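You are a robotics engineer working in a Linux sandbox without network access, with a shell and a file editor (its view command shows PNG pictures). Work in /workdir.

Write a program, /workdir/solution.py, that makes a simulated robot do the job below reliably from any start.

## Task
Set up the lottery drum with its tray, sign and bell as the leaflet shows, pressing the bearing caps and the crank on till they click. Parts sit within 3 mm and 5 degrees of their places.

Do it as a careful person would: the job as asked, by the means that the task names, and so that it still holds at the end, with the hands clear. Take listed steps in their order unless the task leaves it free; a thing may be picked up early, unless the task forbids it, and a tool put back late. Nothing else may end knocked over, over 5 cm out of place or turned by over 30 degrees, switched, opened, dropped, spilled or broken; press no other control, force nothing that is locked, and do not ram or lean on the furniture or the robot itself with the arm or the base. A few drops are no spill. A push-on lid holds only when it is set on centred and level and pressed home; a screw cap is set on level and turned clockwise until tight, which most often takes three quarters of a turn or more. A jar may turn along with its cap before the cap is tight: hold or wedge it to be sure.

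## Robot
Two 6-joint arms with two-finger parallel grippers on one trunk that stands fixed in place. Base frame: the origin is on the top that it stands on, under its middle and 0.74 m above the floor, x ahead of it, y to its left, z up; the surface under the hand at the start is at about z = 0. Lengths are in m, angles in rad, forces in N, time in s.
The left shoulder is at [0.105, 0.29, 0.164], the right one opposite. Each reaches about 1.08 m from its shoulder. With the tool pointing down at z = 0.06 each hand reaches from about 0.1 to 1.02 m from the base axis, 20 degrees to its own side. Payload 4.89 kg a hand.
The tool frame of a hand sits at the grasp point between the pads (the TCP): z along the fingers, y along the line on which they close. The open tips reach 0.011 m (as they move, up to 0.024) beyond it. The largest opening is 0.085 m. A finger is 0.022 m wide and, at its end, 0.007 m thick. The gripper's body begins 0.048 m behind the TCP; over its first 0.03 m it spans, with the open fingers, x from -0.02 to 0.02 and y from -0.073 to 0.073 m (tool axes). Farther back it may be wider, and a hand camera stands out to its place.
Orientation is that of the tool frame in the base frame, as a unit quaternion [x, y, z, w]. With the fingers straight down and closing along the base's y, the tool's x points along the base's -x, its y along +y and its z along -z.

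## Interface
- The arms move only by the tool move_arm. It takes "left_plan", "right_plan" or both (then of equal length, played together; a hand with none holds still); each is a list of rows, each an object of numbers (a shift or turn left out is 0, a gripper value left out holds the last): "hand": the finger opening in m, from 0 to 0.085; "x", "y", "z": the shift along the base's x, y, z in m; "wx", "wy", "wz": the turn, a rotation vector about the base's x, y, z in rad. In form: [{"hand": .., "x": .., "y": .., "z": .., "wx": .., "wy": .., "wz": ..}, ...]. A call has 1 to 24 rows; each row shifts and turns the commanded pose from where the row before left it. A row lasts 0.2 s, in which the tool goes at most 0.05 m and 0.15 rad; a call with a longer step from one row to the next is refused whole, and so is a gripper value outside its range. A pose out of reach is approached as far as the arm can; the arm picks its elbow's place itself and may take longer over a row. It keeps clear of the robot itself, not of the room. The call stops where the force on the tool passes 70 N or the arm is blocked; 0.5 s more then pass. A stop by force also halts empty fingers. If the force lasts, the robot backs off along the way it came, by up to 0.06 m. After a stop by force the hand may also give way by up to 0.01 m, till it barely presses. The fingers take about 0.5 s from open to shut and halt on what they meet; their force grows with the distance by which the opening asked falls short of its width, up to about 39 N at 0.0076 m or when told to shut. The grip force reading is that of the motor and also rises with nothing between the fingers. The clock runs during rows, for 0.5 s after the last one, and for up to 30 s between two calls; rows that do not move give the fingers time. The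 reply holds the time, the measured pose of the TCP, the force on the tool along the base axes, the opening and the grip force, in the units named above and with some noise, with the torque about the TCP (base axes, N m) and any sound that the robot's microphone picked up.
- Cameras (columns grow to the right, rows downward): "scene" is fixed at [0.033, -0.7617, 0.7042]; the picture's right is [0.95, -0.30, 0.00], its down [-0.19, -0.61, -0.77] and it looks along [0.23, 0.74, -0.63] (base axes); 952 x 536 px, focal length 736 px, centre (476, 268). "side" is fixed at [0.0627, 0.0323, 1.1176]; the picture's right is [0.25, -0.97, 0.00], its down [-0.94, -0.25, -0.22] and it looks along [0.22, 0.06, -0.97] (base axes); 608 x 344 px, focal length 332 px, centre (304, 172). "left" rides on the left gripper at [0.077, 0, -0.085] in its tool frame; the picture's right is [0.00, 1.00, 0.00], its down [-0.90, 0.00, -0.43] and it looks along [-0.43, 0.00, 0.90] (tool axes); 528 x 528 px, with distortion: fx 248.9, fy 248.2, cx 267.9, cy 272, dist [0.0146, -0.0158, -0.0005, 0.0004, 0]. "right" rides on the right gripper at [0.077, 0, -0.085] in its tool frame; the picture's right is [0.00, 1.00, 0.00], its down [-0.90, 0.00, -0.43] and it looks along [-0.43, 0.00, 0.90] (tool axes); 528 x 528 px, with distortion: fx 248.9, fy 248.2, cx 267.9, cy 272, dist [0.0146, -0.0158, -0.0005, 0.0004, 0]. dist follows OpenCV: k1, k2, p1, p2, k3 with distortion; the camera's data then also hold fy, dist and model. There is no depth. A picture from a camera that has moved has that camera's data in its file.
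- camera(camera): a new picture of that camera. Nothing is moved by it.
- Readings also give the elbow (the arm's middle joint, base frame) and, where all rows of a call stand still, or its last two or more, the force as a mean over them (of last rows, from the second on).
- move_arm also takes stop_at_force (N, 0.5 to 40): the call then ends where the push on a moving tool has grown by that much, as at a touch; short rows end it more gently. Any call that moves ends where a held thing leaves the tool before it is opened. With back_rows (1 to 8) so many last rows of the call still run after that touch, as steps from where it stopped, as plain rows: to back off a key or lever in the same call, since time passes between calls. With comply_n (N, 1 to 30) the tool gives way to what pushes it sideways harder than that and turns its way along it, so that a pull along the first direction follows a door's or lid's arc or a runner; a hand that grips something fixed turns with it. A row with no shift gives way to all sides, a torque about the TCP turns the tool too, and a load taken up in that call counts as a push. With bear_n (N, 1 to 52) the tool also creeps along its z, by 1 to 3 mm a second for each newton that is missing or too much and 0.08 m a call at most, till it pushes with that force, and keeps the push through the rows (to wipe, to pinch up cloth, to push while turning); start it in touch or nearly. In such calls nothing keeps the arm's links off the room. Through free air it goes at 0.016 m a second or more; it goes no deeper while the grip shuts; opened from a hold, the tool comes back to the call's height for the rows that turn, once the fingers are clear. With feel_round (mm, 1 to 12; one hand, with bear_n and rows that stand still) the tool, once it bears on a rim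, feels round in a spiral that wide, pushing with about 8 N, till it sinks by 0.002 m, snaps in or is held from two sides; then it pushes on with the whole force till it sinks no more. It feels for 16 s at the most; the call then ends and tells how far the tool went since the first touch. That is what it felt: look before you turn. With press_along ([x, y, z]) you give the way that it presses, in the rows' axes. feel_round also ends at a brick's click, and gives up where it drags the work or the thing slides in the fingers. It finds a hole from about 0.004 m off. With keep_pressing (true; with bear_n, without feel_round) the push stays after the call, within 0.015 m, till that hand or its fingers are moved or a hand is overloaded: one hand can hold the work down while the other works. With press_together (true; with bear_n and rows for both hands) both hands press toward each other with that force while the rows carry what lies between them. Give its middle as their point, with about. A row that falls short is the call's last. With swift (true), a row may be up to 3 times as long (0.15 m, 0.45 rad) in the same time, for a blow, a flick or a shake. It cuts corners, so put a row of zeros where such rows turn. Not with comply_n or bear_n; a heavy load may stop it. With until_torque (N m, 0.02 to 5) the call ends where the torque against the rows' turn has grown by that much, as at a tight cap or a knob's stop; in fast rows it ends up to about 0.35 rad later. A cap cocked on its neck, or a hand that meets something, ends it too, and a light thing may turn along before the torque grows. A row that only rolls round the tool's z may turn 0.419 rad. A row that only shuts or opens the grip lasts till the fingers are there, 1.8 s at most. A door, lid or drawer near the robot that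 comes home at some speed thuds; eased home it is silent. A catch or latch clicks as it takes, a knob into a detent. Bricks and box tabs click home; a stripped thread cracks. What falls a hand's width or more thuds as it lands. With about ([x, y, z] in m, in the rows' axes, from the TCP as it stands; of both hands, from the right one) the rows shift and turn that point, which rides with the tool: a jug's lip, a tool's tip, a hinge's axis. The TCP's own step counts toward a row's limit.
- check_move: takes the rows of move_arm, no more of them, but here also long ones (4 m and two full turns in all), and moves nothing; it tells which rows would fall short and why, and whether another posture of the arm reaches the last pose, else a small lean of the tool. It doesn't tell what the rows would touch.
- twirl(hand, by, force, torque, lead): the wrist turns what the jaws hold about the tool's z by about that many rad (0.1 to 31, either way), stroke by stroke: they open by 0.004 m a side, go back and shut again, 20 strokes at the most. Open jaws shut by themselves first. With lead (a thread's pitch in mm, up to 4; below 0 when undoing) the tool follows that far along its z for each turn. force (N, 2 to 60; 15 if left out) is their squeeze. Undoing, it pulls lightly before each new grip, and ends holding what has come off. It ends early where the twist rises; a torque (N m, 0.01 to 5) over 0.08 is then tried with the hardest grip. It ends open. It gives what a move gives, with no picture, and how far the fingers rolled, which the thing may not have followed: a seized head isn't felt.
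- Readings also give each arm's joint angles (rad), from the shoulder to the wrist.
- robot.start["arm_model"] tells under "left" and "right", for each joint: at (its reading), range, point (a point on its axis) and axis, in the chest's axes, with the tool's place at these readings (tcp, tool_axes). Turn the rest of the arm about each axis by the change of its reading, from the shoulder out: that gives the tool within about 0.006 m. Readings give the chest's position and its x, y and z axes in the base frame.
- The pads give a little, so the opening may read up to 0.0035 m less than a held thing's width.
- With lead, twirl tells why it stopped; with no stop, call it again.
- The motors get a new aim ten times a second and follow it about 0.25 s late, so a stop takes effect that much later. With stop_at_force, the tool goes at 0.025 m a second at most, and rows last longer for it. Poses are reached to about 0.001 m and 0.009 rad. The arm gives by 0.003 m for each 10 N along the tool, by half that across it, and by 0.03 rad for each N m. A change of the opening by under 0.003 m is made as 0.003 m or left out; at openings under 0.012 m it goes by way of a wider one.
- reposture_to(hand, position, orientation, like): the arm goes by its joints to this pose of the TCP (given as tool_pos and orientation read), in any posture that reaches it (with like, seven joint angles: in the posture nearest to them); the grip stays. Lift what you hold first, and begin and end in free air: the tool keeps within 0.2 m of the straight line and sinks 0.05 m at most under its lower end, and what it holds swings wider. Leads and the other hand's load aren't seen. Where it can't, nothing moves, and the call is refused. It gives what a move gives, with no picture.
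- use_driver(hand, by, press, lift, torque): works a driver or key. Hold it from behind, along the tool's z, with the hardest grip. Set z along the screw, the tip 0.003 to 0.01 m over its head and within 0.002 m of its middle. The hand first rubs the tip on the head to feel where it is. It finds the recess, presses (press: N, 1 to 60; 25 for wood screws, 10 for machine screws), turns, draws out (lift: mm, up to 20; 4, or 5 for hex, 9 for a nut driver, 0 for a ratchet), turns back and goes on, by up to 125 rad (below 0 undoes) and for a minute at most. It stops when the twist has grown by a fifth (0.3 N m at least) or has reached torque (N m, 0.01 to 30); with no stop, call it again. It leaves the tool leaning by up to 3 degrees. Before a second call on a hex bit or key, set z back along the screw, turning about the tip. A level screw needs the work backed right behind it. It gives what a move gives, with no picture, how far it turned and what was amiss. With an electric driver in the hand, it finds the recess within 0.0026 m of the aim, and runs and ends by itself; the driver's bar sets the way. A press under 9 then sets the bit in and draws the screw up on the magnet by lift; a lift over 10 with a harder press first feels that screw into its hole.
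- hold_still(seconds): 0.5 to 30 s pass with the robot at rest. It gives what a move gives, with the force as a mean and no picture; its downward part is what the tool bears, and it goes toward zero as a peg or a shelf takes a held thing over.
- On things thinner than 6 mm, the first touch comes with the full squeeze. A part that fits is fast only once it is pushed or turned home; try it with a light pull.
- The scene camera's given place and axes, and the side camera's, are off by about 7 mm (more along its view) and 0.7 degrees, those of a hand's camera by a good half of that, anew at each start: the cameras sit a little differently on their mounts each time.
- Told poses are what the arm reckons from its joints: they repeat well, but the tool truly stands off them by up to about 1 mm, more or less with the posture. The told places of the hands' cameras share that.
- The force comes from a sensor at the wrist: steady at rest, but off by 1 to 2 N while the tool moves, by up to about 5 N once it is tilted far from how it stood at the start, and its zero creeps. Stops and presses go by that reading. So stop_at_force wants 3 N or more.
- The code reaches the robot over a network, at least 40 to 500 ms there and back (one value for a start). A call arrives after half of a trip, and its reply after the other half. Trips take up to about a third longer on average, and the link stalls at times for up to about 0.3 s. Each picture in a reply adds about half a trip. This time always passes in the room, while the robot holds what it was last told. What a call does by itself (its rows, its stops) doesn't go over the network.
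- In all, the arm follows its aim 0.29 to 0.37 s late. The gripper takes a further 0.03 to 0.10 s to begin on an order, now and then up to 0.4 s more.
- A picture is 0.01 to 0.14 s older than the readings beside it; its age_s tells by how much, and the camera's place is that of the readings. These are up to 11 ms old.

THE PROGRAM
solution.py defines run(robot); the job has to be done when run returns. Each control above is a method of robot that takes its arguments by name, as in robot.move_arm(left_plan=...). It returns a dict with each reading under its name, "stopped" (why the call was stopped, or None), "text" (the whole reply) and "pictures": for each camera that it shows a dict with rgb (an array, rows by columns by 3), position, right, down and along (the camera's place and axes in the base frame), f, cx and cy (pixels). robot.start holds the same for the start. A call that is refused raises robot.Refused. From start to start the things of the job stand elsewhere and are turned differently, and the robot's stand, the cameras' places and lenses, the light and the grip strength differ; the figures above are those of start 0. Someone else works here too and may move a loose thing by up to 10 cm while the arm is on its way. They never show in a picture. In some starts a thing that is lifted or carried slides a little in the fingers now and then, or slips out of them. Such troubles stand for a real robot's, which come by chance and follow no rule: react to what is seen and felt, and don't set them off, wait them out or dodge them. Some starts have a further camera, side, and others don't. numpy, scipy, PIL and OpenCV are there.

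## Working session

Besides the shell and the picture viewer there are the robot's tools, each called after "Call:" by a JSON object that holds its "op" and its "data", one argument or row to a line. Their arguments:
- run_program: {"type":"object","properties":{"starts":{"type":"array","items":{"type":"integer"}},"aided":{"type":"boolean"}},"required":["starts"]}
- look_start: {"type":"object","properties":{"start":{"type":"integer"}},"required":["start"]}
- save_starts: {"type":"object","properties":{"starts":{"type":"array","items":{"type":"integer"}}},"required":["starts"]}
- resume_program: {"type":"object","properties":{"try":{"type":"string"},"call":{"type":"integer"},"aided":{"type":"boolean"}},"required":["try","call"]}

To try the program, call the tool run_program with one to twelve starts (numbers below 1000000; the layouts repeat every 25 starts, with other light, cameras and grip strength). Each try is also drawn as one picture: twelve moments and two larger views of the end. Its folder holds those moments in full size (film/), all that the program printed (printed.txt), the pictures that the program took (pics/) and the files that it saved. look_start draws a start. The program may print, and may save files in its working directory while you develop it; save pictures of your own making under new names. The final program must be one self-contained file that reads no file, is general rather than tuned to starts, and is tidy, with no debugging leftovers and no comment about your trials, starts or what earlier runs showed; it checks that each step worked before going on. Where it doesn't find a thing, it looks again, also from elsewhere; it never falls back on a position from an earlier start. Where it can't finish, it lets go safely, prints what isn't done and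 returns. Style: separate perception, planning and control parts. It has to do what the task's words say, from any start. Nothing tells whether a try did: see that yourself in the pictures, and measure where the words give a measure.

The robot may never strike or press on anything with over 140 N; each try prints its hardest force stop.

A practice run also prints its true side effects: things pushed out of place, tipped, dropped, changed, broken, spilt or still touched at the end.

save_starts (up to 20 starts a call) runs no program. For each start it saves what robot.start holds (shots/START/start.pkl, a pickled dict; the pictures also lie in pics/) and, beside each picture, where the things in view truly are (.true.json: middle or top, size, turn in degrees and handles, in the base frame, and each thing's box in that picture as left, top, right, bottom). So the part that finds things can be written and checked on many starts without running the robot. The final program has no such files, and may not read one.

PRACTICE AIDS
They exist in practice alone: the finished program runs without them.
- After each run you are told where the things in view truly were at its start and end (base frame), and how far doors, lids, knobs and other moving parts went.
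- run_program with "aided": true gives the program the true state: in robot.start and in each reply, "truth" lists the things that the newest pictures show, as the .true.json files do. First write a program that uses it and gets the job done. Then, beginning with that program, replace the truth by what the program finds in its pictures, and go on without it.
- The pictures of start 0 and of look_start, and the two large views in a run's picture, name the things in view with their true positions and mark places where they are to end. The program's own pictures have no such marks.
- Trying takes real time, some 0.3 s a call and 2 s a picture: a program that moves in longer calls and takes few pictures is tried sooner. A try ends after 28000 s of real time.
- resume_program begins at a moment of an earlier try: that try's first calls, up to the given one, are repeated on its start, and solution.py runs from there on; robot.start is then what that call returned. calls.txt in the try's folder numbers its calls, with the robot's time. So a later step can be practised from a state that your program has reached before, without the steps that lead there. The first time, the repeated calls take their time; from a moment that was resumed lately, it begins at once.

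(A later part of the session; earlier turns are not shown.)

```bash
cd /workdir && sed -n 165,205p src/d_perception.py; cat src/e_*.py
```

```text
        level = np.linalg.norm(profile[:, 4:] + profile[:, :-4], axis=2)[:, 1:-1] + 0.03
        before, here, after = slope[:, :-2], slope[:, 1:-1], slope[:, 2:]
        strength = np.where((here > before) & (here >= after), here / level, 0.0)
        spot = places[3:-3] + 0.25 * (before - after) / np.minimum(before - 2 * here + after, -1e-9)
        best = np.argsort(-strength, axis=1)[:, :3]
        return np.take_along_axis(spot, best, axis=1), np.take_along_axis(strength, best, axis=1)

    def match(self, pose, spread):
        """For the shape at a pose: how far each point is from its likeliest step, and how well that fits."""
        moved = ((self.view.project(place(pose, self.local)) - self.pixels) * self.across).sum(axis=1)
        misses = self.steps - moved[:, None]
        fits = np.clip((self.strengths - 0.03) / 0.17, 0, 1) / (1 + (misses / spread) ** 2) ** 2
        best, rows = fits.argmax(axis=1), np.arange(len(fits))
        return misses[rows, best], fits[rows, best]

    def slopes(self, pose, axes):
        """How each point moves across its edge with a shift and turn in some axes."""
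        points = place(pose, self.local)
        here = self.view.project(points)
        gradient = np.stack([((self.view.project(points + 1e-5 * way) - here) * self.across).sum(axis=1) / 1e-5
                             for way in axes[:3, :3].T], axis=1)
        return np.c_[gradient, np.cross(place(inverse(axes), points), gradient)]


# How far a pose may be off in a fit: its shift, then its turn.
FIXED = 1e-6
LYING = np.array([15 * MM, 15 * MM, FIXED, FIXED, FIXED, 12 * DEG])
SEATED = np.array([1.5 * MM] * 3 + [1.5 * DEG] * 3)
IN_PADS = np.array([2 * MM, FIXED, 5 * MM, FIXED, 3 * DEG, FIXED])
MOUNT_SPREAD = np.array([4 * MM] * 3 + [0.5 * DEG] * 3)


def fit(shape, pose, views, others=(), spread=LYING, axes=None, reaches=(7, 4, 2.5), held=False, calibrate=False):
    """Moves a shape's pose, within the spread of a shift and turn in some axes, until its edges lie on the pictures'.

    With calibrate, the mount of the views' camera is corrected as well.
    """
    axes = shift(*place(pose, shape.centre)) if axes is None else axes
    count = 12 if calibrate else 6
    prior = np.diag(1 / np.r_[spread, MOUNT_SPREAD][:count] ** 2)
    state, start = np.zeros(count), pose

# =============================================================================
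# Planning
# =============================================================================

FAR = 0.04            # clearances are not measured beyond this
TRAVEL_MARGIN = 0.02  # kept on the way from one place to another
WORK_MARGIN = 1.2 * MM
ARM_PADDING = 0.008
SHOULDER_ROOM = 0.082
JOINT_LEVERS = np.array([0.6, 0.6, 0.45, 0.3, 0.3, 0.1])


class Space:
    """What one arm has to stay clear of: table, walls, things, itself and, if its joints are given, the other arm."""

    def __init__(self, hand, walls=(), bodies=(), other_joints=None, other_opening=WIDEST, other_load=None,
                 pans=(-np.pi, np.pi), shunned=(), mishaps=()):
        self.hand, self.pans, self.shunned, self.mishaps = hand, pans, shunned, mishaps
        self.planes = np.array([(0, 0, 1, 0)] + list(walls), float)
        tools, balls = forward(OTHER[hand], np.zeros(6) if other_joints is None else other_joints)
        counted = LINK_OF_BALL <= (1 if other_joints is None else len(LINKS))
        self.other_balls, self.other_radii = balls[0, counted], (BALL_RADII + BALL_MARGINS)[counted]
        bodies = list(bodies)
        if other_joints is not None:
            bodies.append((gripper(other_opening), tools[0]))
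        if other_load is not None:
            bodies.append((other_load[0], tools[0] @ other_load[1]))
        self.bodies = [(shape, inverse(pose)) for shape, pose in bodies]

    def clearance(self, joints, opening, load=None, table=True):
        """The least room around arm, gripper and load, for each row of joint angles."""
        joints = np.atleast_2d(joints)
        tools, balls = forward(self.hand, joints)
        probes = gripper(opening).probes
        if load is not None:
            probes = np.vstack([probes, place(load[1], load[0].probes)])
        points = np.einsum("nij,mj->nmi", tools[:, :3, :3], probes) + tools[:, None, :3, 3]
        middle = probes.mean(axis=0)
        middles, spread = tools[:, :3, :3] @ middle + tools[:, :3, 3], np.linalg.norm(probes - middle, axis=1).max()
        moving = np.flatnonzero(LINK_OF_BALL >= 3)[2:]
        links, radii = balls[:, moving], BALL_RADII[moving] + ARM_PADDING
        wide = radii + np.clip(BALL_MARGINS[moving] - ARM_PADDING / 2, 0, 0.02)

        room = np.where((joints[:, 0] > self.pans[0]) & (joints[:, 0] < self.pans[1]), FAR, -FAR)
        for posture in self.shunned:
            room[np.abs(joints - posture) @ JOINT_LEVERS < 0.05] = -FAR
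        for plane in self.planes[0 if table else 1:]:
            room = np.min([room, (points @ plane[:3] + plane[3]).min(axis=1),
                           (links @ plane[:3] + plane[3] - radii).min(axis=1)], axis=0)
        for shape, into in self.bodies:
            rows = np.flatnonzero(shape.within(place(into, middles), spread + FAR))
            local = place(into, points[rows])
            near = shape.within(local, FAR)
            np.minimum.at(room, rows[near.nonzero()[0]], shape.distance(local[near]))
            local = place(into, links)
            near = shape.within(local, wide.max() + FAR)
            np.minimum.at(room, near.nonzero()[0], shape.distance(local[near]) - wide[near.nonzero()[1]])

        own = np.isin(LINK_OF_BALL, (0, 1, 2, 3, 5))
        others = np.broadcast_to(self.other_balls, (len(tools),) + self.other_balls.shape)
        centres = np.concatenate([others, balls[:, own]], axis=1)
        sizes = np.r_[self.other_radii, (BALL_RADII + BALL_MARGINS)[own]]
        rows, picks = np.nonzero(np.linalg.norm(centres - middles[:, None], axis=2) < sizes + spread + FAR)
        np.minimum.at(room, rows, np.linalg.norm(points[rows] - centres[rows, picks, None], axis=2).min(axis=1) - sizes[picks])
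        apart = np.linalg.norm(links[:, :, None] - self.other_balls, axis=3) - radii[:, None] - self.other_radii
        wrist, trunk = LINK_OF_BALL >= 6, LINK_OF_BALL <= 3
        folded = (np.linalg.norm(balls[:, wrist, None] - balls[:, None, trunk], axis=3)
                  - BALL_RADII[wrist, None] - BALL_RADII[trunk])
        return np.min([room, apart.min(axis=(1, 2)), folded.min(axis=(1, 2))], axis=0)

    def room_along(self, poses, opening, load=None):
        """The least clearance over some poses of the tool; negative where one is out of reach."""
        path = reach_all(self.hand, poses)
        return -1.0 if path is None else self.clearance(path, opening, load).min()


def free_pans(hand, pan, bodies):
    """How far an arm can pan each way from an angle before its low shoulder comes too near one of some things."""
    pans = pan + np.arange(-150, 151) * 0.02
    shoulders = forward(hand, pans[:, None] * np.eye(6)[0])[1][:, LINK_OF_BALL == 2][:, -1]
    points = np.vstack([place(pose, shape.probes) for shape, pose in bodies])
    points = points[np.linalg.norm(points - shoulders.mean(axis=0), axis=1) < UPPER_ARM_SIDE + 1.2 * SHOULDER_ROOM]
    room = np.linalg.norm(shoulders[:, None] - points, axis=2).min(axis=1, initial=1.0)
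    barred = pans[room < min(SHOULDER_ROOM, room[150] - 0.5 * MM)]
    return barred[barred < pan].max(initial=-np.pi), barred[barred > pan].min(initial=np.pi)


def between(start, end, step=0.01):
    """Evenly spaced poses on the straight way from one pose to another, both included."""
    way, spin = end[:3, 3] - start[:3, 3], rotation_between(start, end)
    count = max(1, int(np.ceil(max(np.linalg.norm(way), 0.15 * np.linalg.norm(spin)) / step - 1e-6)))
    return [shift(*way * share) @ turn(spin * share, start[:3, 3]) @ start for share in np.linspace(0, 1, count + 1)]


def reach_all(hand, poses):
    """Joint angles for a run of poses, or None unless the arm can go through them without a flip."""
    path = [joints_for(hand, pose) for pose in poses]
    if any(joints is None for joints in path) or np.abs(np.diff(path, axis=0)).max(initial=0) > 1.0:
        return None


def sweep(start, end):
    return np.linspace(start, end, 2 + int(np.abs(end - start) @ JOINT_LEVERS / 0.025))


def _rise(space, joints, opening, load, lowest):
    """The free way up from a posture, if need be back from under something first: joint angles, heights and clearances."""
    pose, ways = forward(space.hand, joints)[0][0], []
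    for back in (0, 4, 8):
        poses = [backed_off(pose, 0.01 * step) for step in range(back + 1)]
        poses += [shift(z=up) @ poses[-1] for up in np.arange(0.01, 0.46 - poses[-1][2, 3], 0.01)]
        path = [joints]
        for reached in (joints_for(space.hand, pose) for pose in poses[1:]):
            if reached is None or np.abs(reached - path[-1]).max() > 0.5:
                break
            path.append(reached)
        room = space.clearance(path, opening, load)
        free = np.logical_and.accumulate(room >= min(room[0] - 1.5 * MM, 4 * MM))
        end = 1 + np.flatnonzero(free & (room >= min(room[free].max() - MM, TRAVEL_MARGIN)))[-1]
        ways.append((np.array(path[:end]), np.array(poses)[:end, 2, 3], room[:end]))
        if room[end - 1] >= TRAVEL_MARGIN or poses[end - 1][2, 3] >= lowest:
            break
    return max(ways, key=lambda way: way[2][-1])


def _detour(free_part, start, goal):
    """Grows a tree of free moves from each end until they meet.  Gives the corners of the way, or None."""
    random, trees = np.random.default_rng(0), ([[start]], [[goal]])
    for turn_number in range(240):
        target = start + random.uniform() * (goal - start) + random.normal(size=6) * (0.4, 0.3, 0.4, 0.4, 0.3, 0.9)
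        target, ends = np.clip(target, JOINT_LOW + 0.15, JOINT_HIGH - 0.15), []
        for tree in trees[::1 if turn_number % 2 else -1]:
            branch = min(tree, key=lambda way: np.abs(way[-1] - target) @ JOINT_LEVERS)
            reached = free_part(branch[-1], target)
            tree.append(branch + [reached])
            ends.append(reached)
            target = reached
        if np.array_equal(*ends):
            way, corners = trees[0][-1] + trees[1][-1][-2::-1], [0]
            while corners[-1] < len(way) - 1:
                corners.append(next(k for k in range(len(way) - 1, corners[-1], -1) if k == corners[-1] + 1
                                    or np.array_equal(free_part(way[corners[-1]], way[k]), way[k])))
            return [way[k] for k in corners]
    return None


def plan_route(space, start, goal, opening, load=None, lowest=0.0):
    """A free way in joint angles: up, across and down.  Gives the tool's poses and their clearances, or None."""
    if space.clearance(goal, opening, load) < -MM:
        return None
    rises = [_rise(space, joints, opening, load, lowest) for joints in (start, goal)]
    lowest = max(lowest, min(heights[0] for _, heights, _ in rises))
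    for extra, search in ((0, False), (0.03, False), (0.07, False), (0.12, False), (0.2, False), (0.06, True)):
        tops = [min(np.searchsorted(heights, lowest + extra - 5 * MM), len(heights) - 1) for _, heights, _ in rises]
        up, down = (path[:top + 1] for (path, _, _), top in zip(rises, tops))
        floor = min(lowest, *(heights[top] for (_, heights, _), top in zip(rises, tops))) - 0.025
        margin = TRAVEL_MARGIN
        if search:
            margin = min(0.6 * margin, *(room[top] - 1.5 * MM for (_, _, room), top in zip(rises, tops)))

        def free_part(a, b):
            way = sweep(a, b)
            free = (space.clearance(way, opening, load) >= margin) & (forward(space.hand, way)[0][:, 2, 3] >= floor)
            return b if free.all() else way[max(np.argmin(free) - 2, 0)]

        corners = [up[-1], down[-1]]
        if free_part(*corners) is not corners[1]:
            corners = _detour(free_part, *corners) if search else None
        if corners is not None:
            path = np.vstack([up[:-1]] + [sweep(a, b)[:-1] for a, b in zip(corners, corners[1:])] + [down[::-1]])
            return forward(space.hand, path)[0], space.clearance(path, opening, load)
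    return None


def parks(space):
    """Free joint angles, high over the table, where an arm can wait."""
    options = np.array([(pan, lift, bend, lift + bend, np.pi / 2, 0.0)
                        for lift, bend in ((-0.25, 1.4), (0.0, 1.05), (0.0, 0.65))
                        for pan in (-0.85, -0.45, 0.0, 0.45, 0.95, 1.35)])
    return options[space.clearance(options, WIDEST) > TRAVEL_MARGIN]


def plan_park(hand, options, work, opening, other_opening=WIDEST, load=None):
    """Of the other arm's options, the first that leaves this hand's work most room; and that room."""
    best = None, -1.0
    for option in options:
        room = Space(hand, other_joints=option, other_opening=other_opening).clearance(work, opening, load, table=False).min()
        if room > best[1] + 3 * MM:
            best = option, room
        if room >= FAR:
            break
    return best


def rank_poses(space, poses, costs, now, opening, load=None, margin=0.6 * TRAVEL_MARGIN):
    """The free ones of some poses of the tool, each with its cost, which counts the way there and the lack of room."""
    options = [(joints, pose, cost) for pose, cost in zip(poses, costs)
               for joints in [joints_for(space.hand, pose)] if joints is not None]
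    rooms = space.clearance([option[0] for option in options], opening, load) if options else []
    return [(cost + 0.15 * np.abs(joints - now).max() + 2 * (1 - room / FAR) + 0.3 * strain(joints), pose)
            for (joints, pose, cost), room in zip(options, rooms) if room > margin]


def looks_at(point, height, bodies, earlier=()):
    """Poses of the tool at a height whose camera takes in a point, and their costs.

    Upright ones cost least; those cost more that have something in the way or repeat an earlier eye's direction.
    """
    poses, costs = [], []
    tilts = np.array([(0, 0, 0), (0, 20, 0), (0, -20, 0), (25, 0, 0), (-25, 0, 0), (0, 40, 0), (0, -40, 0)]) * DEG
    for bearing, tilt, aside in itertools.product(np.arange(12) * 30 * DEG, tilts, (0.0, 0.07)):
        pose = shift(*point) @ turn(bearing * Z) @ turn(tilt) @ DOWN @ shift(x=-aside)
        pose = backed_off(pose, (pose[2, 3] - height) / pose[2, 2])
        eye = place(pose, CAMERA[:3, 3])
        alike = max([unit(eye - point) @ unit(other - point) for other in earlier], default=0.0)
        poses.append(pose)
        costs.append(0.8 * np.linalg.norm(tilt) + 12 * max(alike - 0.86, 0))
    sights = np.linspace(point, [place(pose, CAMERA[:3, 3]) for pose in poses], 16)[2:]
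    blocked = room_among(sights.reshape(-1, 3), bodies).reshape(14, -1).min(axis=0)
    return poses, np.array(costs) + 2 * np.clip(1 - blocked / 0.015, 0, 1.5)


Grasp = namedtuple("Grasp", "tool width cost")
Carry = namedtuple("Carry", "hand grasp opening target cost")
STEEPEST = 56 * DEG
RELEASE_GAP, STAND_OFF, LIFT = 0.011, 0.06, 0.021


def grasps_of(grips):
    """All the tool's poses in a part's own frame that its grips allow."""
    grasps = []
    for grip in grips:
        across = Z if abs(grip.axis[2]) < 0.5 else X
        for roll, closing in itertools.product(np.arange(24) * 15 * DEG, (grip.axis, -grip.axis)):
            along = turn(roll * grip.axis)[:3, :3] @ across
            for rank, depth in enumerate(grip.depths):
                origin = np.array(grip.point) * MM + (depth * MM - fingertip(grip.width * MM)) * along
                tool = frame(np.c_[np.cross(closing, along), closing, along], origin)
                grasps.append(Grasp(tool, grip.width * MM, grip.cost + 0.25 * rank))
    return grasps


def backed_off(tool, distance):
    return tool @ shift(z=-distance)


def strain(joints):
    """A cost that grows as joints come near their limits."""
    spare = np.minimum(joints - JOINT_LOW, JOINT_HIGH - joints)
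    return np.maximum(1 - spare / 0.25, 0).sum()


def grasp_room(space, shape, pose, grasp, opening, taking=False):
    """The clearance of a hand that takes a part from a pose, or that lowers it there and lets go."""
    tool, lifted = pose @ grasp.tool, shift(z=LIFT) @ pose @ grasp.tool
    if shape.distance(place(grasp.tool, gripper(opening).probes)).min() < 2.5 * MM:
        return -1.0
    room = space.room_along([backed_off(tool, back) for back in (0, 0.02, 0.04, STAND_OFF)], opening)
    if room < WORK_MARGIN:
        return room
    above = space.room_along([shift(z=up) @ tool for up in (0, 0.015, 0.04, 0.07, 0.1)], grasp.width)
    if taking and above < WORK_MARGIN:
        way = [backed_off(lifted, back) for back in (0, 0.02, 0.05, 0.08)]
        above = space.room_along(way + [shift(z=0.05) @ way[-1]], grasp.width, (shape, inverse(grasp.tool)))
    return min(room, above)


def work_of(hand, *tools):
    """The joint angles at and over some poses of the tool, which the other arm has to leave free."""
    poses = [shift(z=up) @ tool for tool in tools for up in (0, 0.06, 0.13, 0.2)]
    return np.array([joints for joints in (joints_for(hand, pose) for pose in poses) if joints is not None])


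def release_opening(grasp):
    return min(grasp.width + RELEASE_GAP, WIDEST)


def _effort(space, tool, steepest=STEEPEST):
    """What it costs a hand to work at a pose; more where that has gone wrong before, infinite where it cannot."""
    joints = joints_for(space.hand, tool) if slant(tool) < steepest else None
    if joints is None:
        return np.inf
    gaps = [gap(tool, other) for other in space.mishaps]
    return slant(tool) + 0.3 * strain(joints) + sum(0.2 + 0.3 * (angle < 20 * DEG) for distance, angle in gaps if distance < 0.025)


def plan_carry(spaces, kind, pose, targets, leads_on=lambda hand, target, tool: True):
    """The best hand, grasp and target for taking a part from its pose to one of the targets, or None."""
    options = []
    for grasp, hand in itertools.product(grasps_of(kind.grips), spaces):
        pick = pose @ grasp.tool
        cost = grasp.cost + _effort(spaces[hand], pick) + 0.6 * abs(pick[1, 3] - ARM_FOOT[1] * MIRROR[hand][1])
        for target in targets if np.isfinite(cost) else []:
            total = cost + _effort(spaces[hand], target @ grasp.tool) + 0.05 * gap(pose, target)[1]
            options += [Carry(hand, grasp, min(grasp.width + spare, WIDEST), target, total + extra)
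                        for spare, extra in ((0.02, 0), (RELEASE_GAP, 0.3)) if np.isfinite(total)]
    waiting = {hand: parks(space) for hand, space in spaces.items()}
    known, best = {}, None

    def room_at(where, option, opening):
        key = (option.hand, id(where), id(option.grasp), opening)
        if key not in known:
            known[key] = grasp_room(spaces[option.hand], kind.shape, where, option.grasp, opening, where is pose)
        return known[key]

    for option in sorted(options, key=lambda option: option.cost):
        if best is not None and option.cost > best.cost - 0.15:
            break
        hand, tools = option.hand, (pose @ option.grasp.tool, option.target @ option.grasp.tool)
        room = room_at(pose, option, option.opening)
        if room > WORK_MARGIN:
            room = min(room, room_at(option.target, option, release_opening(option.grasp)))
        cost = option.cost + 1.2 * max(1 - room / (6 * MM), 0)
        if room > WORK_MARGIN and (best is None or cost < best.cost):
            room = min(plan_park(hand, waiting[OTHER[hand]], work_of(hand, tool), option.opening)[1] for tool in tools)
            cost += 1.0 - room / FAR
            if room > 5 * MM and (best is None or cost < best.cost) and leads_on(hand, option.target, tools[1]):
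                best = option._replace(cost=cost)
    return best


def plan_put(space, load, targets, leads_on=lambda hand, target, tool: True):
    """The best of some targets for a part that is already in the hand, or None."""
    grasp, options = load.grasp._replace(tool=inverse(load.pose)), []
    for target in targets:
        cost = _effort(space, target @ grasp.tool)
        room = grasp_room(space, load.shape, target, grasp, release_opening(grasp)) if np.isfinite(cost) else -1.0
        if room > -MM:
            options.append((cost + 1.2 * max(1 - room / (6 * MM), 0) + 0.3 * gap(target, load.target)[1], target))
    return next((target for _, target in sorted(options, key=first)
                 if leads_on(space.hand, target, target @ grasp.tool)), None)


def free_stops(kind, points, bodies):
    """For each of the few roomiest of some points on the table: the poses in which a part can be set down there."""
    room = room_among(points + 0.01 * Z, bodies)
    worth = np.minimum(room, 0.11) - 0.15 * np.linalg.norm(points - 0.36 * X, axis=1)
    worth[room < kind.shape.radius + 0.02] = -np.inf
    for _ in range(4):
        if np.isfinite(worth.max()):
            spot = points[worth.argmax()]
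            worth[np.linalg.norm(points - spot, axis=1) < 0.12] = -np.inf
            yield [shift(*spot) @ turn(angle * Z) @ rest for angle in np.arange(8) * 45 * DEG for rest in kind.rests]


def plan_relay(spaces, kind, pose, targets, stops, leads_on):
    """A carry to a stop on the table from which the part can be taken on to one of the targets, or None."""
    known = {}

    def goes_on(hand, stop, tool):
        if id(stop) not in known:
            known[id(stop)] = stop, plan_carry(spaces, kind, stop, targets, leads_on)
        return known[id(stop)][1] is not None

    return next(filter(None, (plan_carry(spaces, kind, pose, here, goes_on) for here in stops)), None)


def cap_presses(seat, outward):
    """Poses of the shut hand with its fingertips on a cap, on the side away from the drum, and their costs."""
    tip = seat @ turn(-90 * DEG * Z) @ shift(5 * MM * outward, 0, CAP.high[2] + MM)
    options = [(tip @ turn(roll * X) @ turn(2 * DEG * outward * Y) @ DOWN @ shift(z=-fingertip(0)) @ flip, 4 * abs(roll))
               for roll in np.array([0, 10, -10, 20, -20]) * DEG for flip in (SAME, HALF_TURN)]
    return zip(*options)


BACKING_GAP = 0.012


def backings(space, base):
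    """Free poses of the shut hand with the edge of its fingertips just behind the axle's short end, best first."""
    end, options = base @ shift(DRUM.low[0] - MM, AXLE_Y * MM, AXLE_Z * MM), []
    for tilt, roll, flip in itertools.product((30, 42), (0, 20, -20, 40, -40, 55, -55), (SAME, HALF_TURN)):
        pose = end @ turn(roll * DEG * X) @ turn(-tilt * DEG * Y) @ DOWN @ shift(0.0112, 0, -fingertip(0)) @ flip
        aside = shift(*-BACKING_GAP * base[:3, 0]) @ pose
        if space.room_along([pose], 0) > 0 and space.room_along(between(aside, shift(z=0.12) @ aside, 0.03), 0) > 6 * MM:
            options.append((_effort(space, pose, np.pi), pose))
    return [pose for _, pose in sorted(options, key=first)]


def plan_backing(space, options, base, target, tool):
    """The other hand's pose behind the axle that leaves this hand room to bring the crank and slide it on, or None."""
    start, load = shift(*(STEPS["crank"].entry + 0.008) * base[:3, 0]) @ tool, (CRANK, inverse(tool) @ target)
    way, opening = between(start, shift(z=0.2) @ start, 0.03), KINDS["crank"].grips[0].width * MM + RELEASE_GAP
    if space.room_along(way, opening, load) < 4 * MM:
        return None
    postures = [joints_for(OTHER[space.hand], pose) for pose in options]
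    best, room = plan_park(space.hand, postures, reach_all(space.hand, [tool] + way), opening, 0, load)
    return next((pose for pose, joints in zip(options, postures) if joints is best and room > TRAVEL_MARGIN), None)


Stroke = namedtuple("Stroke", "hand poses angle")
DRUM_GRIP = Grip((0, 0, 0), X, 54, (-45,), 0)


def plan_stroke(spaces, axle, angle):
    """A hand's poses for turning the mounted drum by an angle, or by as much of it as can be done; or None."""
    opening = DRUM_GRIP.width * MM + RELEASE_GAP
    uprights = [grasp.tool for grasp in grasps_of([DRUM_GRIP]) if slant(grasp.tool) < DEG]
    for part in (angle, angle / 2, angle / 3):
        for middle, upright, hand in itertools.product(np.array([0, 12, -12, 24, -24]) * DEG, uprights, spaces):
            poses = [axle @ turn((middle + part * share) * X) @ upright for share in np.linspace(-0.5, 0.5, 13)]
            ends = [backed_off(poses[0], 0.05), backed_off(poses[-1], 0.05)]
            way = [shift(z=0.06) @ ends[0], ends[0], *poses, ends[1], shift(z=0.06) @ ends[1]]
            if (max(map(slant, poses)) < STEEPEST and spaces[hand].room_along(way, opening) > 4 * MM
                    and plan_park(hand, parks(spaces[OTHER[hand]]), reach_all(hand, way), opening)[1] > 0.02):
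                return Stroke(hand, poses, part)
    return None
```

```bash
cd /workdir && cat src/f_*.py src/g_*.py
```

```text
# =============================================================================
# Control
# =============================================================================

ROW_KEYS = ("x", "y", "z", "wx", "wy", "wz")
MOST_ROWS, LONGEST_ROW, WIDEST_TURN = 24, 0.045, 0.14
GIVE = 0.15 * MM  # for each newton across the tool; along it the arm gives twice as much


class Trouble(Exception):
    """A step has not gone as it should."""


class Arms:
    """Moves the arms and keeps their readings and the poses that they were last told."""

    def __init__(self, robot):
        self.robot = robot
        self.reading = robot.start
        self.aim = {hand: self.pose(hand) for hand in HANDS}
        self.clicks = 0

    def pose(self, hand):
        rotation = Rotation.from_quat(self.reading[hand + "_orientation"]).as_matrix()
        return frame(rotation, self.reading[hand + "_tool_pos"])

    def joints(self, hand):
        exact = joints_for(hand, self.pose(hand))
        told = np.delete(self.reading[hand + "_joint angles"], 2)
        return exact if exact is not None and np.abs(exact - told).max() < 0.05 else told

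    def force(self, hand):
        return np.array(self.reading[hand + "_wrist_force"])

    def opening(self, hand):
        return float(np.clip(self.reading[hand + "_width"], 0, WIDEST))

    def picture(self, hand):
        return self.robot.camera(camera=hand)["pictures"][hand]

    def _rows(self, hand, poses):
        steps = [np.r_[b[:3, 3] - a[:3, 3], rotation_between(a, b)] for a, b in zip([self.aim[hand]] + poses, poses)]
        return [dict(zip(ROW_KEYS, map(float, step))) for step in steps]

    def short_of(self, hand, poses):
        """The first pose on a way that the robot says it would not get to, or None."""
        picked = [poses[k] for k in np.unique(np.linspace(0, len(poses) - 1, MOST_ROWS).astype(int))]
        try:
            answer = self.robot.check_move(**{hand + "_plan": self._rows(hand, picked)})
        except self.robot.Refused:
            return None
        row = re.search(r"row (\d+)", answer.get(hand + " hand would fall short", ""))
        return picked[int(row.group(1)) - 1] if row else None

    def play(self, plans, opening=None, **options):
        """Takes each hand through its list of poses, a row for each.  Tells why it stopped early, if it did."""
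        rows = {hand: self._rows(hand, poses) for hand, poses in plans.items()}
        for hand in rows:
            if opening is not None:
                rows[hand][0]["hand"] = float(opening)
        for start in range(0, max(map(len, rows.values())), MOST_ROWS):
            call = {hand + "_plan": rows[hand][start:start + MOST_ROWS] for hand in rows}
            self.reading = self.robot.move_arm(**call, **options)
            self.clicks += bool(re.search("snap|click", str(self.reading.get("heard"))))
            if self.reading["stopped"]:
                self.aim.update({hand: self.pose(hand) for hand in plans})
                if "left the tool" in self.reading["stopped"]:
                    raise Trouble("the hand lost its hold")
                return self.reading["stopped"]
        self.aim.update({hand: poses[-1] for hand, poses in plans.items()})
        return None

    def follow(self, hand, poses, rooms, opening=None):
        """Goes along a planned way, the slower the less room there is."""
        picked, last = [], self.aim[hand]
        for index, pose in enumerate(poses):
            if index + 1 < len(poses):
                distance, angle = gap(last, poses[index + 1])
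                share = np.clip(rooms[max(0, index - 2):index + 5].min() / FAR, 0.3, 1.0)
                if distance < share * LONGEST_ROW and angle < share * WIDEST_TURN:
                    continue
            picked += rows_to(last, pose, LONGEST_ROW)
            last = pose
        self._arrive(hand, self.play({hand: picked}, opening))

    def straight(self, hand, target, step=0.02, opening=None):
        """Goes straight to a pose through free air."""
        self._arrive(hand, self.play({hand: rows_to(self.aim[hand], target, step)}, opening))

    def _arrive(self, hand, stopped):
        distance, angle = gap(self.aim[hand], self.pose(hand))
        if distance > 1.5 * MM or angle > 0.7 * DEG:
            self.aim[hand] = self.pose(hand)
        if stopped or distance > 6 * MM or angle > 3 * DEG:
            raise Trouble(f"the {hand} hand did not get there ({stopped or 'it fell short'})")

    def feel(self, hand, target, force, step=0.004):
        """Goes straight toward a pose until it is pushed back with a force.  Tells whether it was."""
        return bool(self.play({hand: rows_to(self.aim[hand], target, step)}, stop_at_force=force))

    def set_fingers(self, hand, opening):
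        self.play({hand: [self.aim[hand]] * 2}, opening)

    def rest(self, hand):
        self.play({hand: [self.aim[hand]] * 2})

    def settle(self, hand, target, point=(0, 0, 0)):
        """Nudges the hand until a point that it carries reads where a pose of the tool would have it."""
        for _ in range(3):
            pose = self.pose(hand)
            if np.linalg.norm(place(target, point) - place(pose, point)) < 0.3 * MM and gap(target, pose)[1] < 0.3 * DEG:
                return
            if self.play({hand: [target @ inverse(pose) @ self.aim[hand]] * 2}):
                raise Trouble(f"the {hand} hand was stopped")

    def nudge(self, ways, rows=1):
        """Shifts hands from wherever the robot is holding them, also against a push."""
        self.play({hand: [shift(*way * (row + 1) / rows) @ self.aim[hand] for row in range(rows)] for hand, way in ways.items()})
        self.aim.update({hand: self.pose(hand) for hand in ways})

    def bear(self, hand, way, force):
        """Pushes along a way with a force."""
        self.play({hand: [self.aim[hand]] * 5}, bear_n=float(force), press_along=list(map(float, way)))
        self.aim[hand] = self.pose(hand)

    def creep(self, hand, step, zero, stand):
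        """Shifts a hand by a step and gives way to what pushes it sideways, while the other hand keeps to its stand."""
        way, push = unit(step), self.force(hand) - zero
        lag = stand[:3, 3] - self.pose(OTHER[hand])[:3, 3]
        self.nudge({hand: step + GIVE * (push - way * (push @ way)), OTHER[hand]: way * (lag @ way)})

    def unload(self, zeros):
        """Lets hands give way until their forces read about as they did in free air."""
        for _ in range(4):
            pushes = {hand: self.force(hand) - zero for hand, zero in zeros.items()}
            if max(map(np.linalg.norm, pushes.values())) < 3:
                return
            alongs = {hand: self.pose(hand)[:3, 2] for hand in zeros}
            self.nudge({hand: GIVE * (push + alongs[hand] * (push @ alongs[hand])) for hand, push in pushes.items()}, 2)


def rows_to(start, end, step):
    distance, angle = gap(start, end)
    count = max(1, int(np.ceil(max(distance / step, angle / min(WIDEST_TURN, 5 * step)))))
    way, spin = end[:3, 3] - start[:3, 3], rotation_between(start, end)
    return [shift(*way * share) @ turn(spin * share, start[:3, 3]) @ start for share in np.arange(1, count + 1) / count]


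# A held part: its pose in the tool's frame now and when it was gripped, and where it is meant to go.
Load = namedtuple("Load", "shape pose gripped name grasp target")
CRUISE = 0.21  # hands and loads travel above all parts


class Pilot:
    """Takes the hands and their loads from place to place on planned ways, and takes their pictures."""

    def __init__(self, arms, scene):
        self.arms, self.scene = arms, scene
        self.loads = dict.fromkeys(HANDS)
        self.mounts = {hand: np.eye(4) for hand in HANDS}
        self.shunned = {hand: [] for hand in HANDS}  # postures that the robot has refused
        self.mishaps = {hand: [] for hand in HANDS}  # poses of the tool at which work has gone wrong
        # The shoulders swing no farther over the table until it is known where the tall things stand.
        self.least_pans = {hand: min(arms.joints(hand)[0], 0) - 0.03 for hand in HANDS}
        self.leeway = 0.0

    def obstacles(self, *left_out):
        leaflet = self.scene.poses.get("leaflet")
        fixed = [] if leaflet is None else [(NEXT_PLACE, leaflet @ shift(y=-self.leeway))]
        return self.scene.bodies(*left_out) + fixed + [(MAST, SAME)]

    def space(self, hand, *left_out, alone=False, beside=None):
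        """A hand's space without some things, with the other arm as it stands, in another posture, or away."""
        arms, other = self.arms, OTHER[hand]
        posture = arms.joints(other) if beside is None else beside
        arm = (None, WIDEST, None) if alone else (posture, arms.opening(other), self.loads[other])
        low, high = free_pans(hand, arms.joints(hand)[0], self.obstacles())
        pans = max(low, self.least_pans.get(hand, low)), high
        return Space(hand, self.scene.walls, self.obstacles(*left_out), *arm, pans, self.shunned[hand], self.mishaps[hand])

    def spaces(self, *left_out):
        return {hand: self.space(hand, *left_out, alone=True) for hand in HANDS}

    def view(self, hand, picture=None):
        bodies = [(MAST, SAME)] + [(gripper(self.arms.opening(h)), self.arms.pose(h)) for h in HANDS] + self.carried(hand)
        balls = np.vstack([forward(h, self.arms.joints(h))[1][0] for h in HANDS]), np.tile(BALL_RADII, 2)
        return View(picture or self.arms.picture(hand), self.arms.pose(hand), self.mounts[hand], bodies, balls)

    def carried(self, *left_out):
        return [(load.shape, self.arms.pose(hand) @ load.pose) for hand, load in self.loads.items() if load and hand not in left_out]

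    def cruise(self, hand):
        """The height of the tool at which what hangs under it passes over everything."""
        load = self.loads[hand]
        if "leaflet" not in self.scene.poses:
            return 0.42
        return CRUISE + (place(load.pose, load.shape.corners)[:, 2].max() if load else 0.02)

    def route(self, hand, joints, opening, beside=None):
        space = self.space(hand, beside=beside)
        return plan_route(space, self.arms.joints(hand), joints, opening, self.loads[hand], self.cruise(hand))

    def go_over(self, hand, goal, opening=None):
        """Takes a hand to a pose or to joint angles; where these are low, only as far as the top of the way down."""
        joints = goal if np.ndim(goal) == 1 else joints_for(hand, goal)
        width = max(self.arms.opening(hand), opening or 0)
        if opening is not None and self.space(hand).clearance(self.arms.joints(hand), width) > TRAVEL_MARGIN:
            width = opening
        for _ in range(4 if joints is not None else 0):
            route = self.route(hand, joints, width)
            if route is None:
                break
            poses, rooms = route
            barred = self.arms.short_of(hand, poses)
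            if barred is None:
                aside = np.linalg.norm(poses[:, :2, 3] - poses[-1, :2, 3], axis=1) > 0.1 * MM
                sinking = np.append(np.diff(poses[:, 2, 3]) < 0, True) & ~aside & (poses[:, 2, 3] < self.cruise(hand) + 5 * MM)
                top = min(np.flatnonzero(~sinking).max(initial=-1) + 2, len(poses))
                roomy = np.argmax(rooms[:top] > 8 * MM) if width > self.arms.opening(hand) + MM else 0
                if roomy:
                    self.arms.follow(hand, poses[:roomy + 1], rooms[:roomy + 1])
                return self.arms.follow(hand, poses[roomy:top], rooms[roomy:top], opening)
            self.shun(hand, barred)
        raise Trouble(f"there is no free way for the {hand} hand")

    def come_down(self, hand, goal):
        """Lowers a hand to a pose under it, ready to stop at a touch."""
        if gap(self.arms.aim[hand], goal)[0] < MM:
            return
        start = self.arms.aim[hand]
        if self.space(hand).room_along(between(start, goal), self.arms.opening(hand), self.loads[hand]) < -MM:
            raise Trouble(f"the way down is not free for the {hand} hand")
        if self.arms.feel(hand, goal, 8, 0.005):
            self.arms.straight(hand, start, 0.01)
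            raise Trouble(f"the {hand} hand was stopped on its way down")

    def go(self, hand, goal, opening=None):
        self.go_over(hand, goal, opening)
        if np.ndim(goal) == 2:
            self.come_down(hand, goal)

    def shun(self, hand, pose):
        joints = joints_for(hand, pose)
        if joints is not None:
            self.shunned[hand].append(joints)

    def park(self, hand, work=()):
        """Takes an arm to where it leaves the other one room, also for going to some postures.  Tells whether it did."""
        arms, other, now = self.arms, OTHER[hand], self.arms.joints(hand)
        options, work = parks(self.space(hand)), np.vstack([arms.joints(other), *work])
        options = sorted(options, key=lambda option: np.abs(option - now) @ JOINT_LEVERS + max(option[0] - 0.45, 0))
        options = [now] * bool(arms.pose(hand)[2, 3] > 0.4) + options
        for postures in [np.vstack([work, sweep(work[0], work[-1])])] + [work] * 3:
            posture, room = plan_park(other, options, postures, WIDEST)
            if room < (-0.01 if postures is work else TRAVEL_MARGIN):
                continue
            options = [option for option in options if option is not posture]
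            if self.route(other, work[-1], 0.0, posture) is not None:
                with contextlib.suppress(Trouble):
                    if posture is not now:
                        self.go(hand, posture)
                    return True
        return False

    def make_way(self, hand, *tools):
        """Parks the other arm so that this hand can get to some poses; this one goes first if it is in the way."""
        other, work = OTHER[hand], work_of(hand, *tools)
        if not self.park(other, work) and len(work):
            wanted, _ = plan_park(hand, parks(self.space(other, alone=True)), work, WIDEST)
            self.park(hand, [] if wanted is None else [wanted])
            self.park(other, work)

    @contextlib.contextmanager
    def working_at(self, hand, tool):
        """Makes way for work at a pose, and keeps the pose in mind if the work goes wrong."""
        try:
            yield self.make_way(hand, tool)
        except Trouble:
            self.mishaps[hand].append(tool)
            raise

    def go_to_best(self, hands, poses, costs, opening=None, margin=0.6 * TRAVEL_MARGIN):
        """Takes one of some hands to the best of some poses that it can get to.  Gives that hand and pose."""
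        options = [(cost + 0.3 * (self.arms.pose(hand)[2, 3] > 0.4), hand, pose) for hand in hands
                   for cost, pose in rank_poses(self.space(hand, alone=True), poses, costs, self.arms.joints(hand),
                                                max(self.arms.opening(hand), opening or 0), self.loads[hand], margin)]
        for _, hand, pose in sorted(options, key=first)[:4]:
            try:
                self.make_way(hand, pose)
                self.go(hand, pose, opening)
                return hand, pose
            except Trouble:
                continue
        raise Trouble("no hand can get there")

# Likeness from which a thing counts as found without a closer look, as confirmed, and as worth a closer look.
SURE, CONFIRMED, LIKELY = 0.62, 0.5, 0.36
WIDE_LOOK, NEAR_LOOK, CLOSER_LOOKS = 0.36, 0.17, 8
# Seen from the leaflet: the part of the table on which the kit lies, and the spots at which to look for it.
KIT_AREA, KIT_EDGE = Area(shift(-0.29, 0.035), (0.33, 0.5)), -0.45
SPOTS = ((-0.26, -0.22), (-0.26, 0.28), (-0.48, 0.14), (-0.12, 0.33), (-0.42, 0.42), (-0.48, -0.18), (-0.3, 0.03), (-0.1, -0.3))


class Lookout:
    """Finds the things with the hands' cameras and keeps the scene up to date."""

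    def __init__(self, pilot):
        self.pilot, self.arms, self.scene = pilot, pilot.arms, pilot.scene

    def around(self, *left_out):
        return self.scene.bodies(*left_out) + self.pilot.carried()

    def kit_area(self):
        return KIT_AREA._replace(middle=self.scene.poses["leaflet"] @ KIT_AREA.middle)

    def spots(self):
        return [place(self.scene.poses["leaflet"], (x, y, 0.02)) for x, y in SPOTS]

    def look_at(self, point, height, left_out=(), earlier=(), hands=HANDS):
        """A new view of a point from a height, from another side than some earlier views."""
        bodies = self.scene.bodies(*left_out) + [(MAST, SAME), (ARM_FEET, SAME)]
        hands = [hand for hand in hands if not self.pilot.loads[hand]]
        hand, _ = self.pilot.go_to_best(hands, *looks_at(point, height, bodies, [view.eye for view in earlier]), WIDEST)
        return self.pilot.view(hand)

    def survey(self):
        """Finds the leaflet, the walls and all things of the kit, and calibrates the cameras on the base."""
        arms, pilot, scene = self.arms, self.pilot, self.scene
        views = [pilot.view(hand, arms.robot.start["pictures"].get(hand)) for hand in HANDS]
        arms.nudge({hand: (0.45 - arms.aim[hand][2, 3]) * Z for hand in HANDS}, 8)
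        views += [pilot.view(hand) for hand in HANDS]
        views += self._find_leaflet()
        scene.walls = walls_around(scene.poses["leaflet"], views)
        views += [self.look_at(spot, WIDE_LOOK) for spot in self.spots()[:2]]
        self.find("base", views, sure=CONFIRMED)
        for hand in sorted(HANDS, key=lambda hand: arms.pose(hand)[2, 3]):
            views += self._calibrate(hand)
        for name in ("rack", "drum", "bell", "tray", "crank", "cap 1", "cap 2"):
            with contextlib.suppress(Trouble):
                self.find(name, views)
            if name == "bell":
                pilot.least_pans.clear()

    def _find_leaflet(self):
        views = []
        for y, tilt in ((-0.14, 20), (-0.02, 20), (-0.25, 30), (0.08, 30)):
            poses = [shift(x, y + aside, 0.42) @ turn(-tilt * DEG * Y) @ DOWN for x in (0.36, 0.33) for aside in (0, -0.05, -0.1)]
            free = rank_poses(self.pilot.space("right"), poses, 0.1 * np.arange(6), self.arms.joints("right"), WIDEST)
            if free:
                self.pilot.go("right", min(free, key=first)[1])
                views.append(self.pilot.view("right"))
                score, pose = search_leaflet(views)
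                if score > 0.45:
                    self.scene.add("leaflet", pose)
                    return views
        raise Trouble("the leaflet is not to be seen")

    def _calibrate(self, hand):
        """Corrects where a hand's camera sits, from three views of the base that differ by a roll of the wrist."""
        base, views = self.scene.poses["base"], []
        poses = [shift(*base[:2, 3] + (x, y), 0.27) @ DOWN for x in (-0.04, 0, 0.04, 0.08, 0.12) for y in (-0.04, 0, 0.04)]
        self.pilot.go_to_best([hand], poses, [5 * np.linalg.norm(pose[:2, 3] - base[:2, 3]) for pose in poses])
        posture = self.arms.joints(hand)
        for roll in (-1.9, 0.0, 1.9) if posture[5] < 0 else (1.9, 0.0, -1.9):
            with contextlib.suppress(Trouble):
                self.pilot.go(hand, np.r_[posture[:5], roll])
            views.append(self.pilot.view(hand))
        others = self.around("base")
        self.scene.move("base", fit(BASE, base, views, others, reaches=(10, 6, 3, 2.5), calibrate=True))
        return views

    def _sought(self, name):
        """The shape to look for under a name, and the things that may hide it."""
        scene = self.scene
        shape = scene.whole(name) if name in scene.poses else FULL_RACK if name == "rack" else kind_of(name).shape
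        return shape, self.around(*scene.group(name)) + [(MAST, SAME), (ARM_FEET, SAME)]

    def _search(self, name, views, area):
        """Likely poses of a thing, with all that sits on it, in an area.  One that has been lost may lie any way up."""
        (shape, others), kind, lost = self._sought(name), kind_of(name), name in self.scene.poses
        turns = np.arange(0, 360 / len(kind.twins) if shape is kind.shape else 360, 15) * DEG
        floor = self.scene.floor if lost and name != "base" else lambda points: 0 * points[..., 0]
        found = search(shape, kind.rests if lost else kind.rests[:1], turns, views, area, others, floor)
        found = [entry for entry in found if lost or (inverse(self.scene.poses["leaflet"]) @ entry[1])[1, 3] > KIT_EDGE]
        return sorted(found, key=lambda entry: entry[0] + 0.06 * (entry[1][2, :3] @ kind.rests[0][2, :3] > 0.9), reverse=True)

    def _closer(self, name, pose):
        """Looks at a likely pose from two sides.  Gives the best pose around there, its likeness and the views."""
        shape, others = self._sought(name)
        point, views = place(pose, shape.centre), []
        for _ in range(2):
            views.append(self.look_at(point, NEAR_LOOK + 0.1 * (shape.radius > 0.08), self.scene.group(name), views))
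        found = self._search(name, views, Area(shift(*point[:2]), (0.03 + shape.radius,) * 2))
        return *max(found + [polish(shape, pose, views, others)], key=first), views

    def find(self, name, views=None, sure=SURE):
        """Looks for a thing, first where it was last and then all over the table, until the pictures confirm it."""
        scene, views, checked, best = self.scene, [] if views is None else views, [], (CONFIRMED, None)
        spots, centre = self.spots()[2 if views else 0:], kind_of(name).shape.centre
        plainness = 0.1 * name.startswith("cap")  # many things look a little like a cap
        if name in scene.poses:
            last = place(scene.poses[name], centre) * (1, 1, 0) + 0.02 * Z
            spots = [last, last] + sorted(spots, key=lambda spot: np.linalg.norm(spot - last))
        for spot in [None] * bool(views) + spots:
            with contextlib.suppress(Trouble):
                if spot is not None:
                    views.append(self.look_at(spot, 0.28, scene.group(name), views[-2:]))
                area = self.kit_area() if spot is None else Area(shift(*spot[:2]), (0.2, 0.2))
                found = [(score, pose) for score, pose in self._search(name, views, area) if score > LIKELY]
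                for score, pose in found[:4]:
                    if any(np.linalg.norm(place(pose, centre) - point) < 0.025 for point in checked):
                        continue
                    if score < sure + plainness and len(checked) < CLOSER_LOOKS:
                        checked.append(place(pose, centre))
                        score, pose, close = self._closer(name, pose)
                        views += close
                    best = max(best, (score, pose), key=first)
                    if score > CONFIRMED + 2 * plainness:
                        return self._enter(name, pose)
        if best[1] is None:
            raise Trouble(f"the {name} is not to be found")
        return self._enter(name, best[1])

    def _enter(self, name, pose):
        scene = self.scene
        if name in scene.poses:
            scene.move(name, pose)
        elif name == "rack":
            for part, seat in RACK_PLACES.items():
                scene.add(part, pose @ seat, "rack")
        scene.add(name, pose)
        scene.doubtful.discard(name)

    def clear_doubts(self):
        """Finds again what was not where it had been."""
        scene = self.scene
        for name in [name for name in ("base", "rack", *STEPS) if name in scene.doubtful and name in scene.poses]:
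            if scene.holders[name]:
                self.find("rack" if scene.holders[name] == "rack" else "base")
                if self.shows(name, self.views_of(name, 2)) > LIKELY:
                    scene.doubtful.discard(name)
                    continue
            self.find(name, sure=1.0)

    def views_of(self, name, count):
        shape, pose, views = kind_of(name).shape, self.scene.poses[name], []
        top = place(pose, shape.corners)[:, 2].max()
        for _ in range(count):
            views.append(self.look_at(place(pose, shape.centre), max(top + 0.08, NEAR_LOOK), self.scene.group(name), views))
        return views

    def shows(self, name, views):
        """How well some views show a thing at the place where it is taken to be."""
        shape, others = kind_of(name).shape, self.around(name)
        return likeness(shape, fit(shape, self.scene.poses[name], views, others, SEATED, reaches=(4, 2.5)), views, others)[0]

    def confirm(self, name, views):
        """Makes sure that a part sits in its place; where some views leave a doubt, by two close ones."""
        if self.shows(name, views) < CONFIRMED and self.shows(name, self.views_of(name, 2)) < LIKELY:
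            self.scene.doubtful.add(name)
            raise Trouble(f"the {name} is not to be seen in its place")

    def measure(self, name, views):
        """Takes a thing's exact pose from close views."""
        shape, others = kind_of(name).shape, self.around(name)
        pose = fit(shape, self.scene.poses[name], views, others)
        if likeness(shape, pose, views, others)[0] < LIKELY:
            self.scene.doubtful.add(name)
            raise Trouble(f"the {name} is not where it was")
        self.scene.move(name, pose)

    def review(self, view):
        """Checks the loose things in a view, and follows up those that have been moved."""
        scene, moved = self.scene, []
        for name in [name for name, holder in scene.holders.items() if holder is None and name != "leaflet"]:
            shape, pose, others = kind_of(name).shape, scene.poses[name], self.around(name)
            if likeness(shape, pose, [view], others)[1] < 0.3 or self.shows(name, [view]) > LIKELY:
                continue
            for score, found in self._search(name, [view], Area(shift(*pose[:2, 3]), (0.13, 0.13)))[:1]:
                if score > CONFIRMED + 0.1 and np.linalg.norm(place(found, shape.centre) - place(pose, shape.centre)) > 4 * MM:
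                    scene.move(name, found)
                    moved.append(name)
        if moved:
            raise Trouble(f"the {' and the '.join(moved)} had been moved")

    def drum_roll(self, span):
        """Looks how far the mounted drum is turned from where the leaflet shows it."""
        scene, views = self.scene, self.views_of("drum", 2)
        self.measure("base", views)
        others = self.around(*scene.group("drum"))
        score, pose = search_roll(scene.whole("drum"), scene.seat("drum") @ turn(scene.roll_of("drum") * X), views, others, span)
        if score < LIKELY:
            raise Trouble("the drum is not to be seen on its posts")
        scene.move("drum", pose)
        return scene.roll_of("drum")
```

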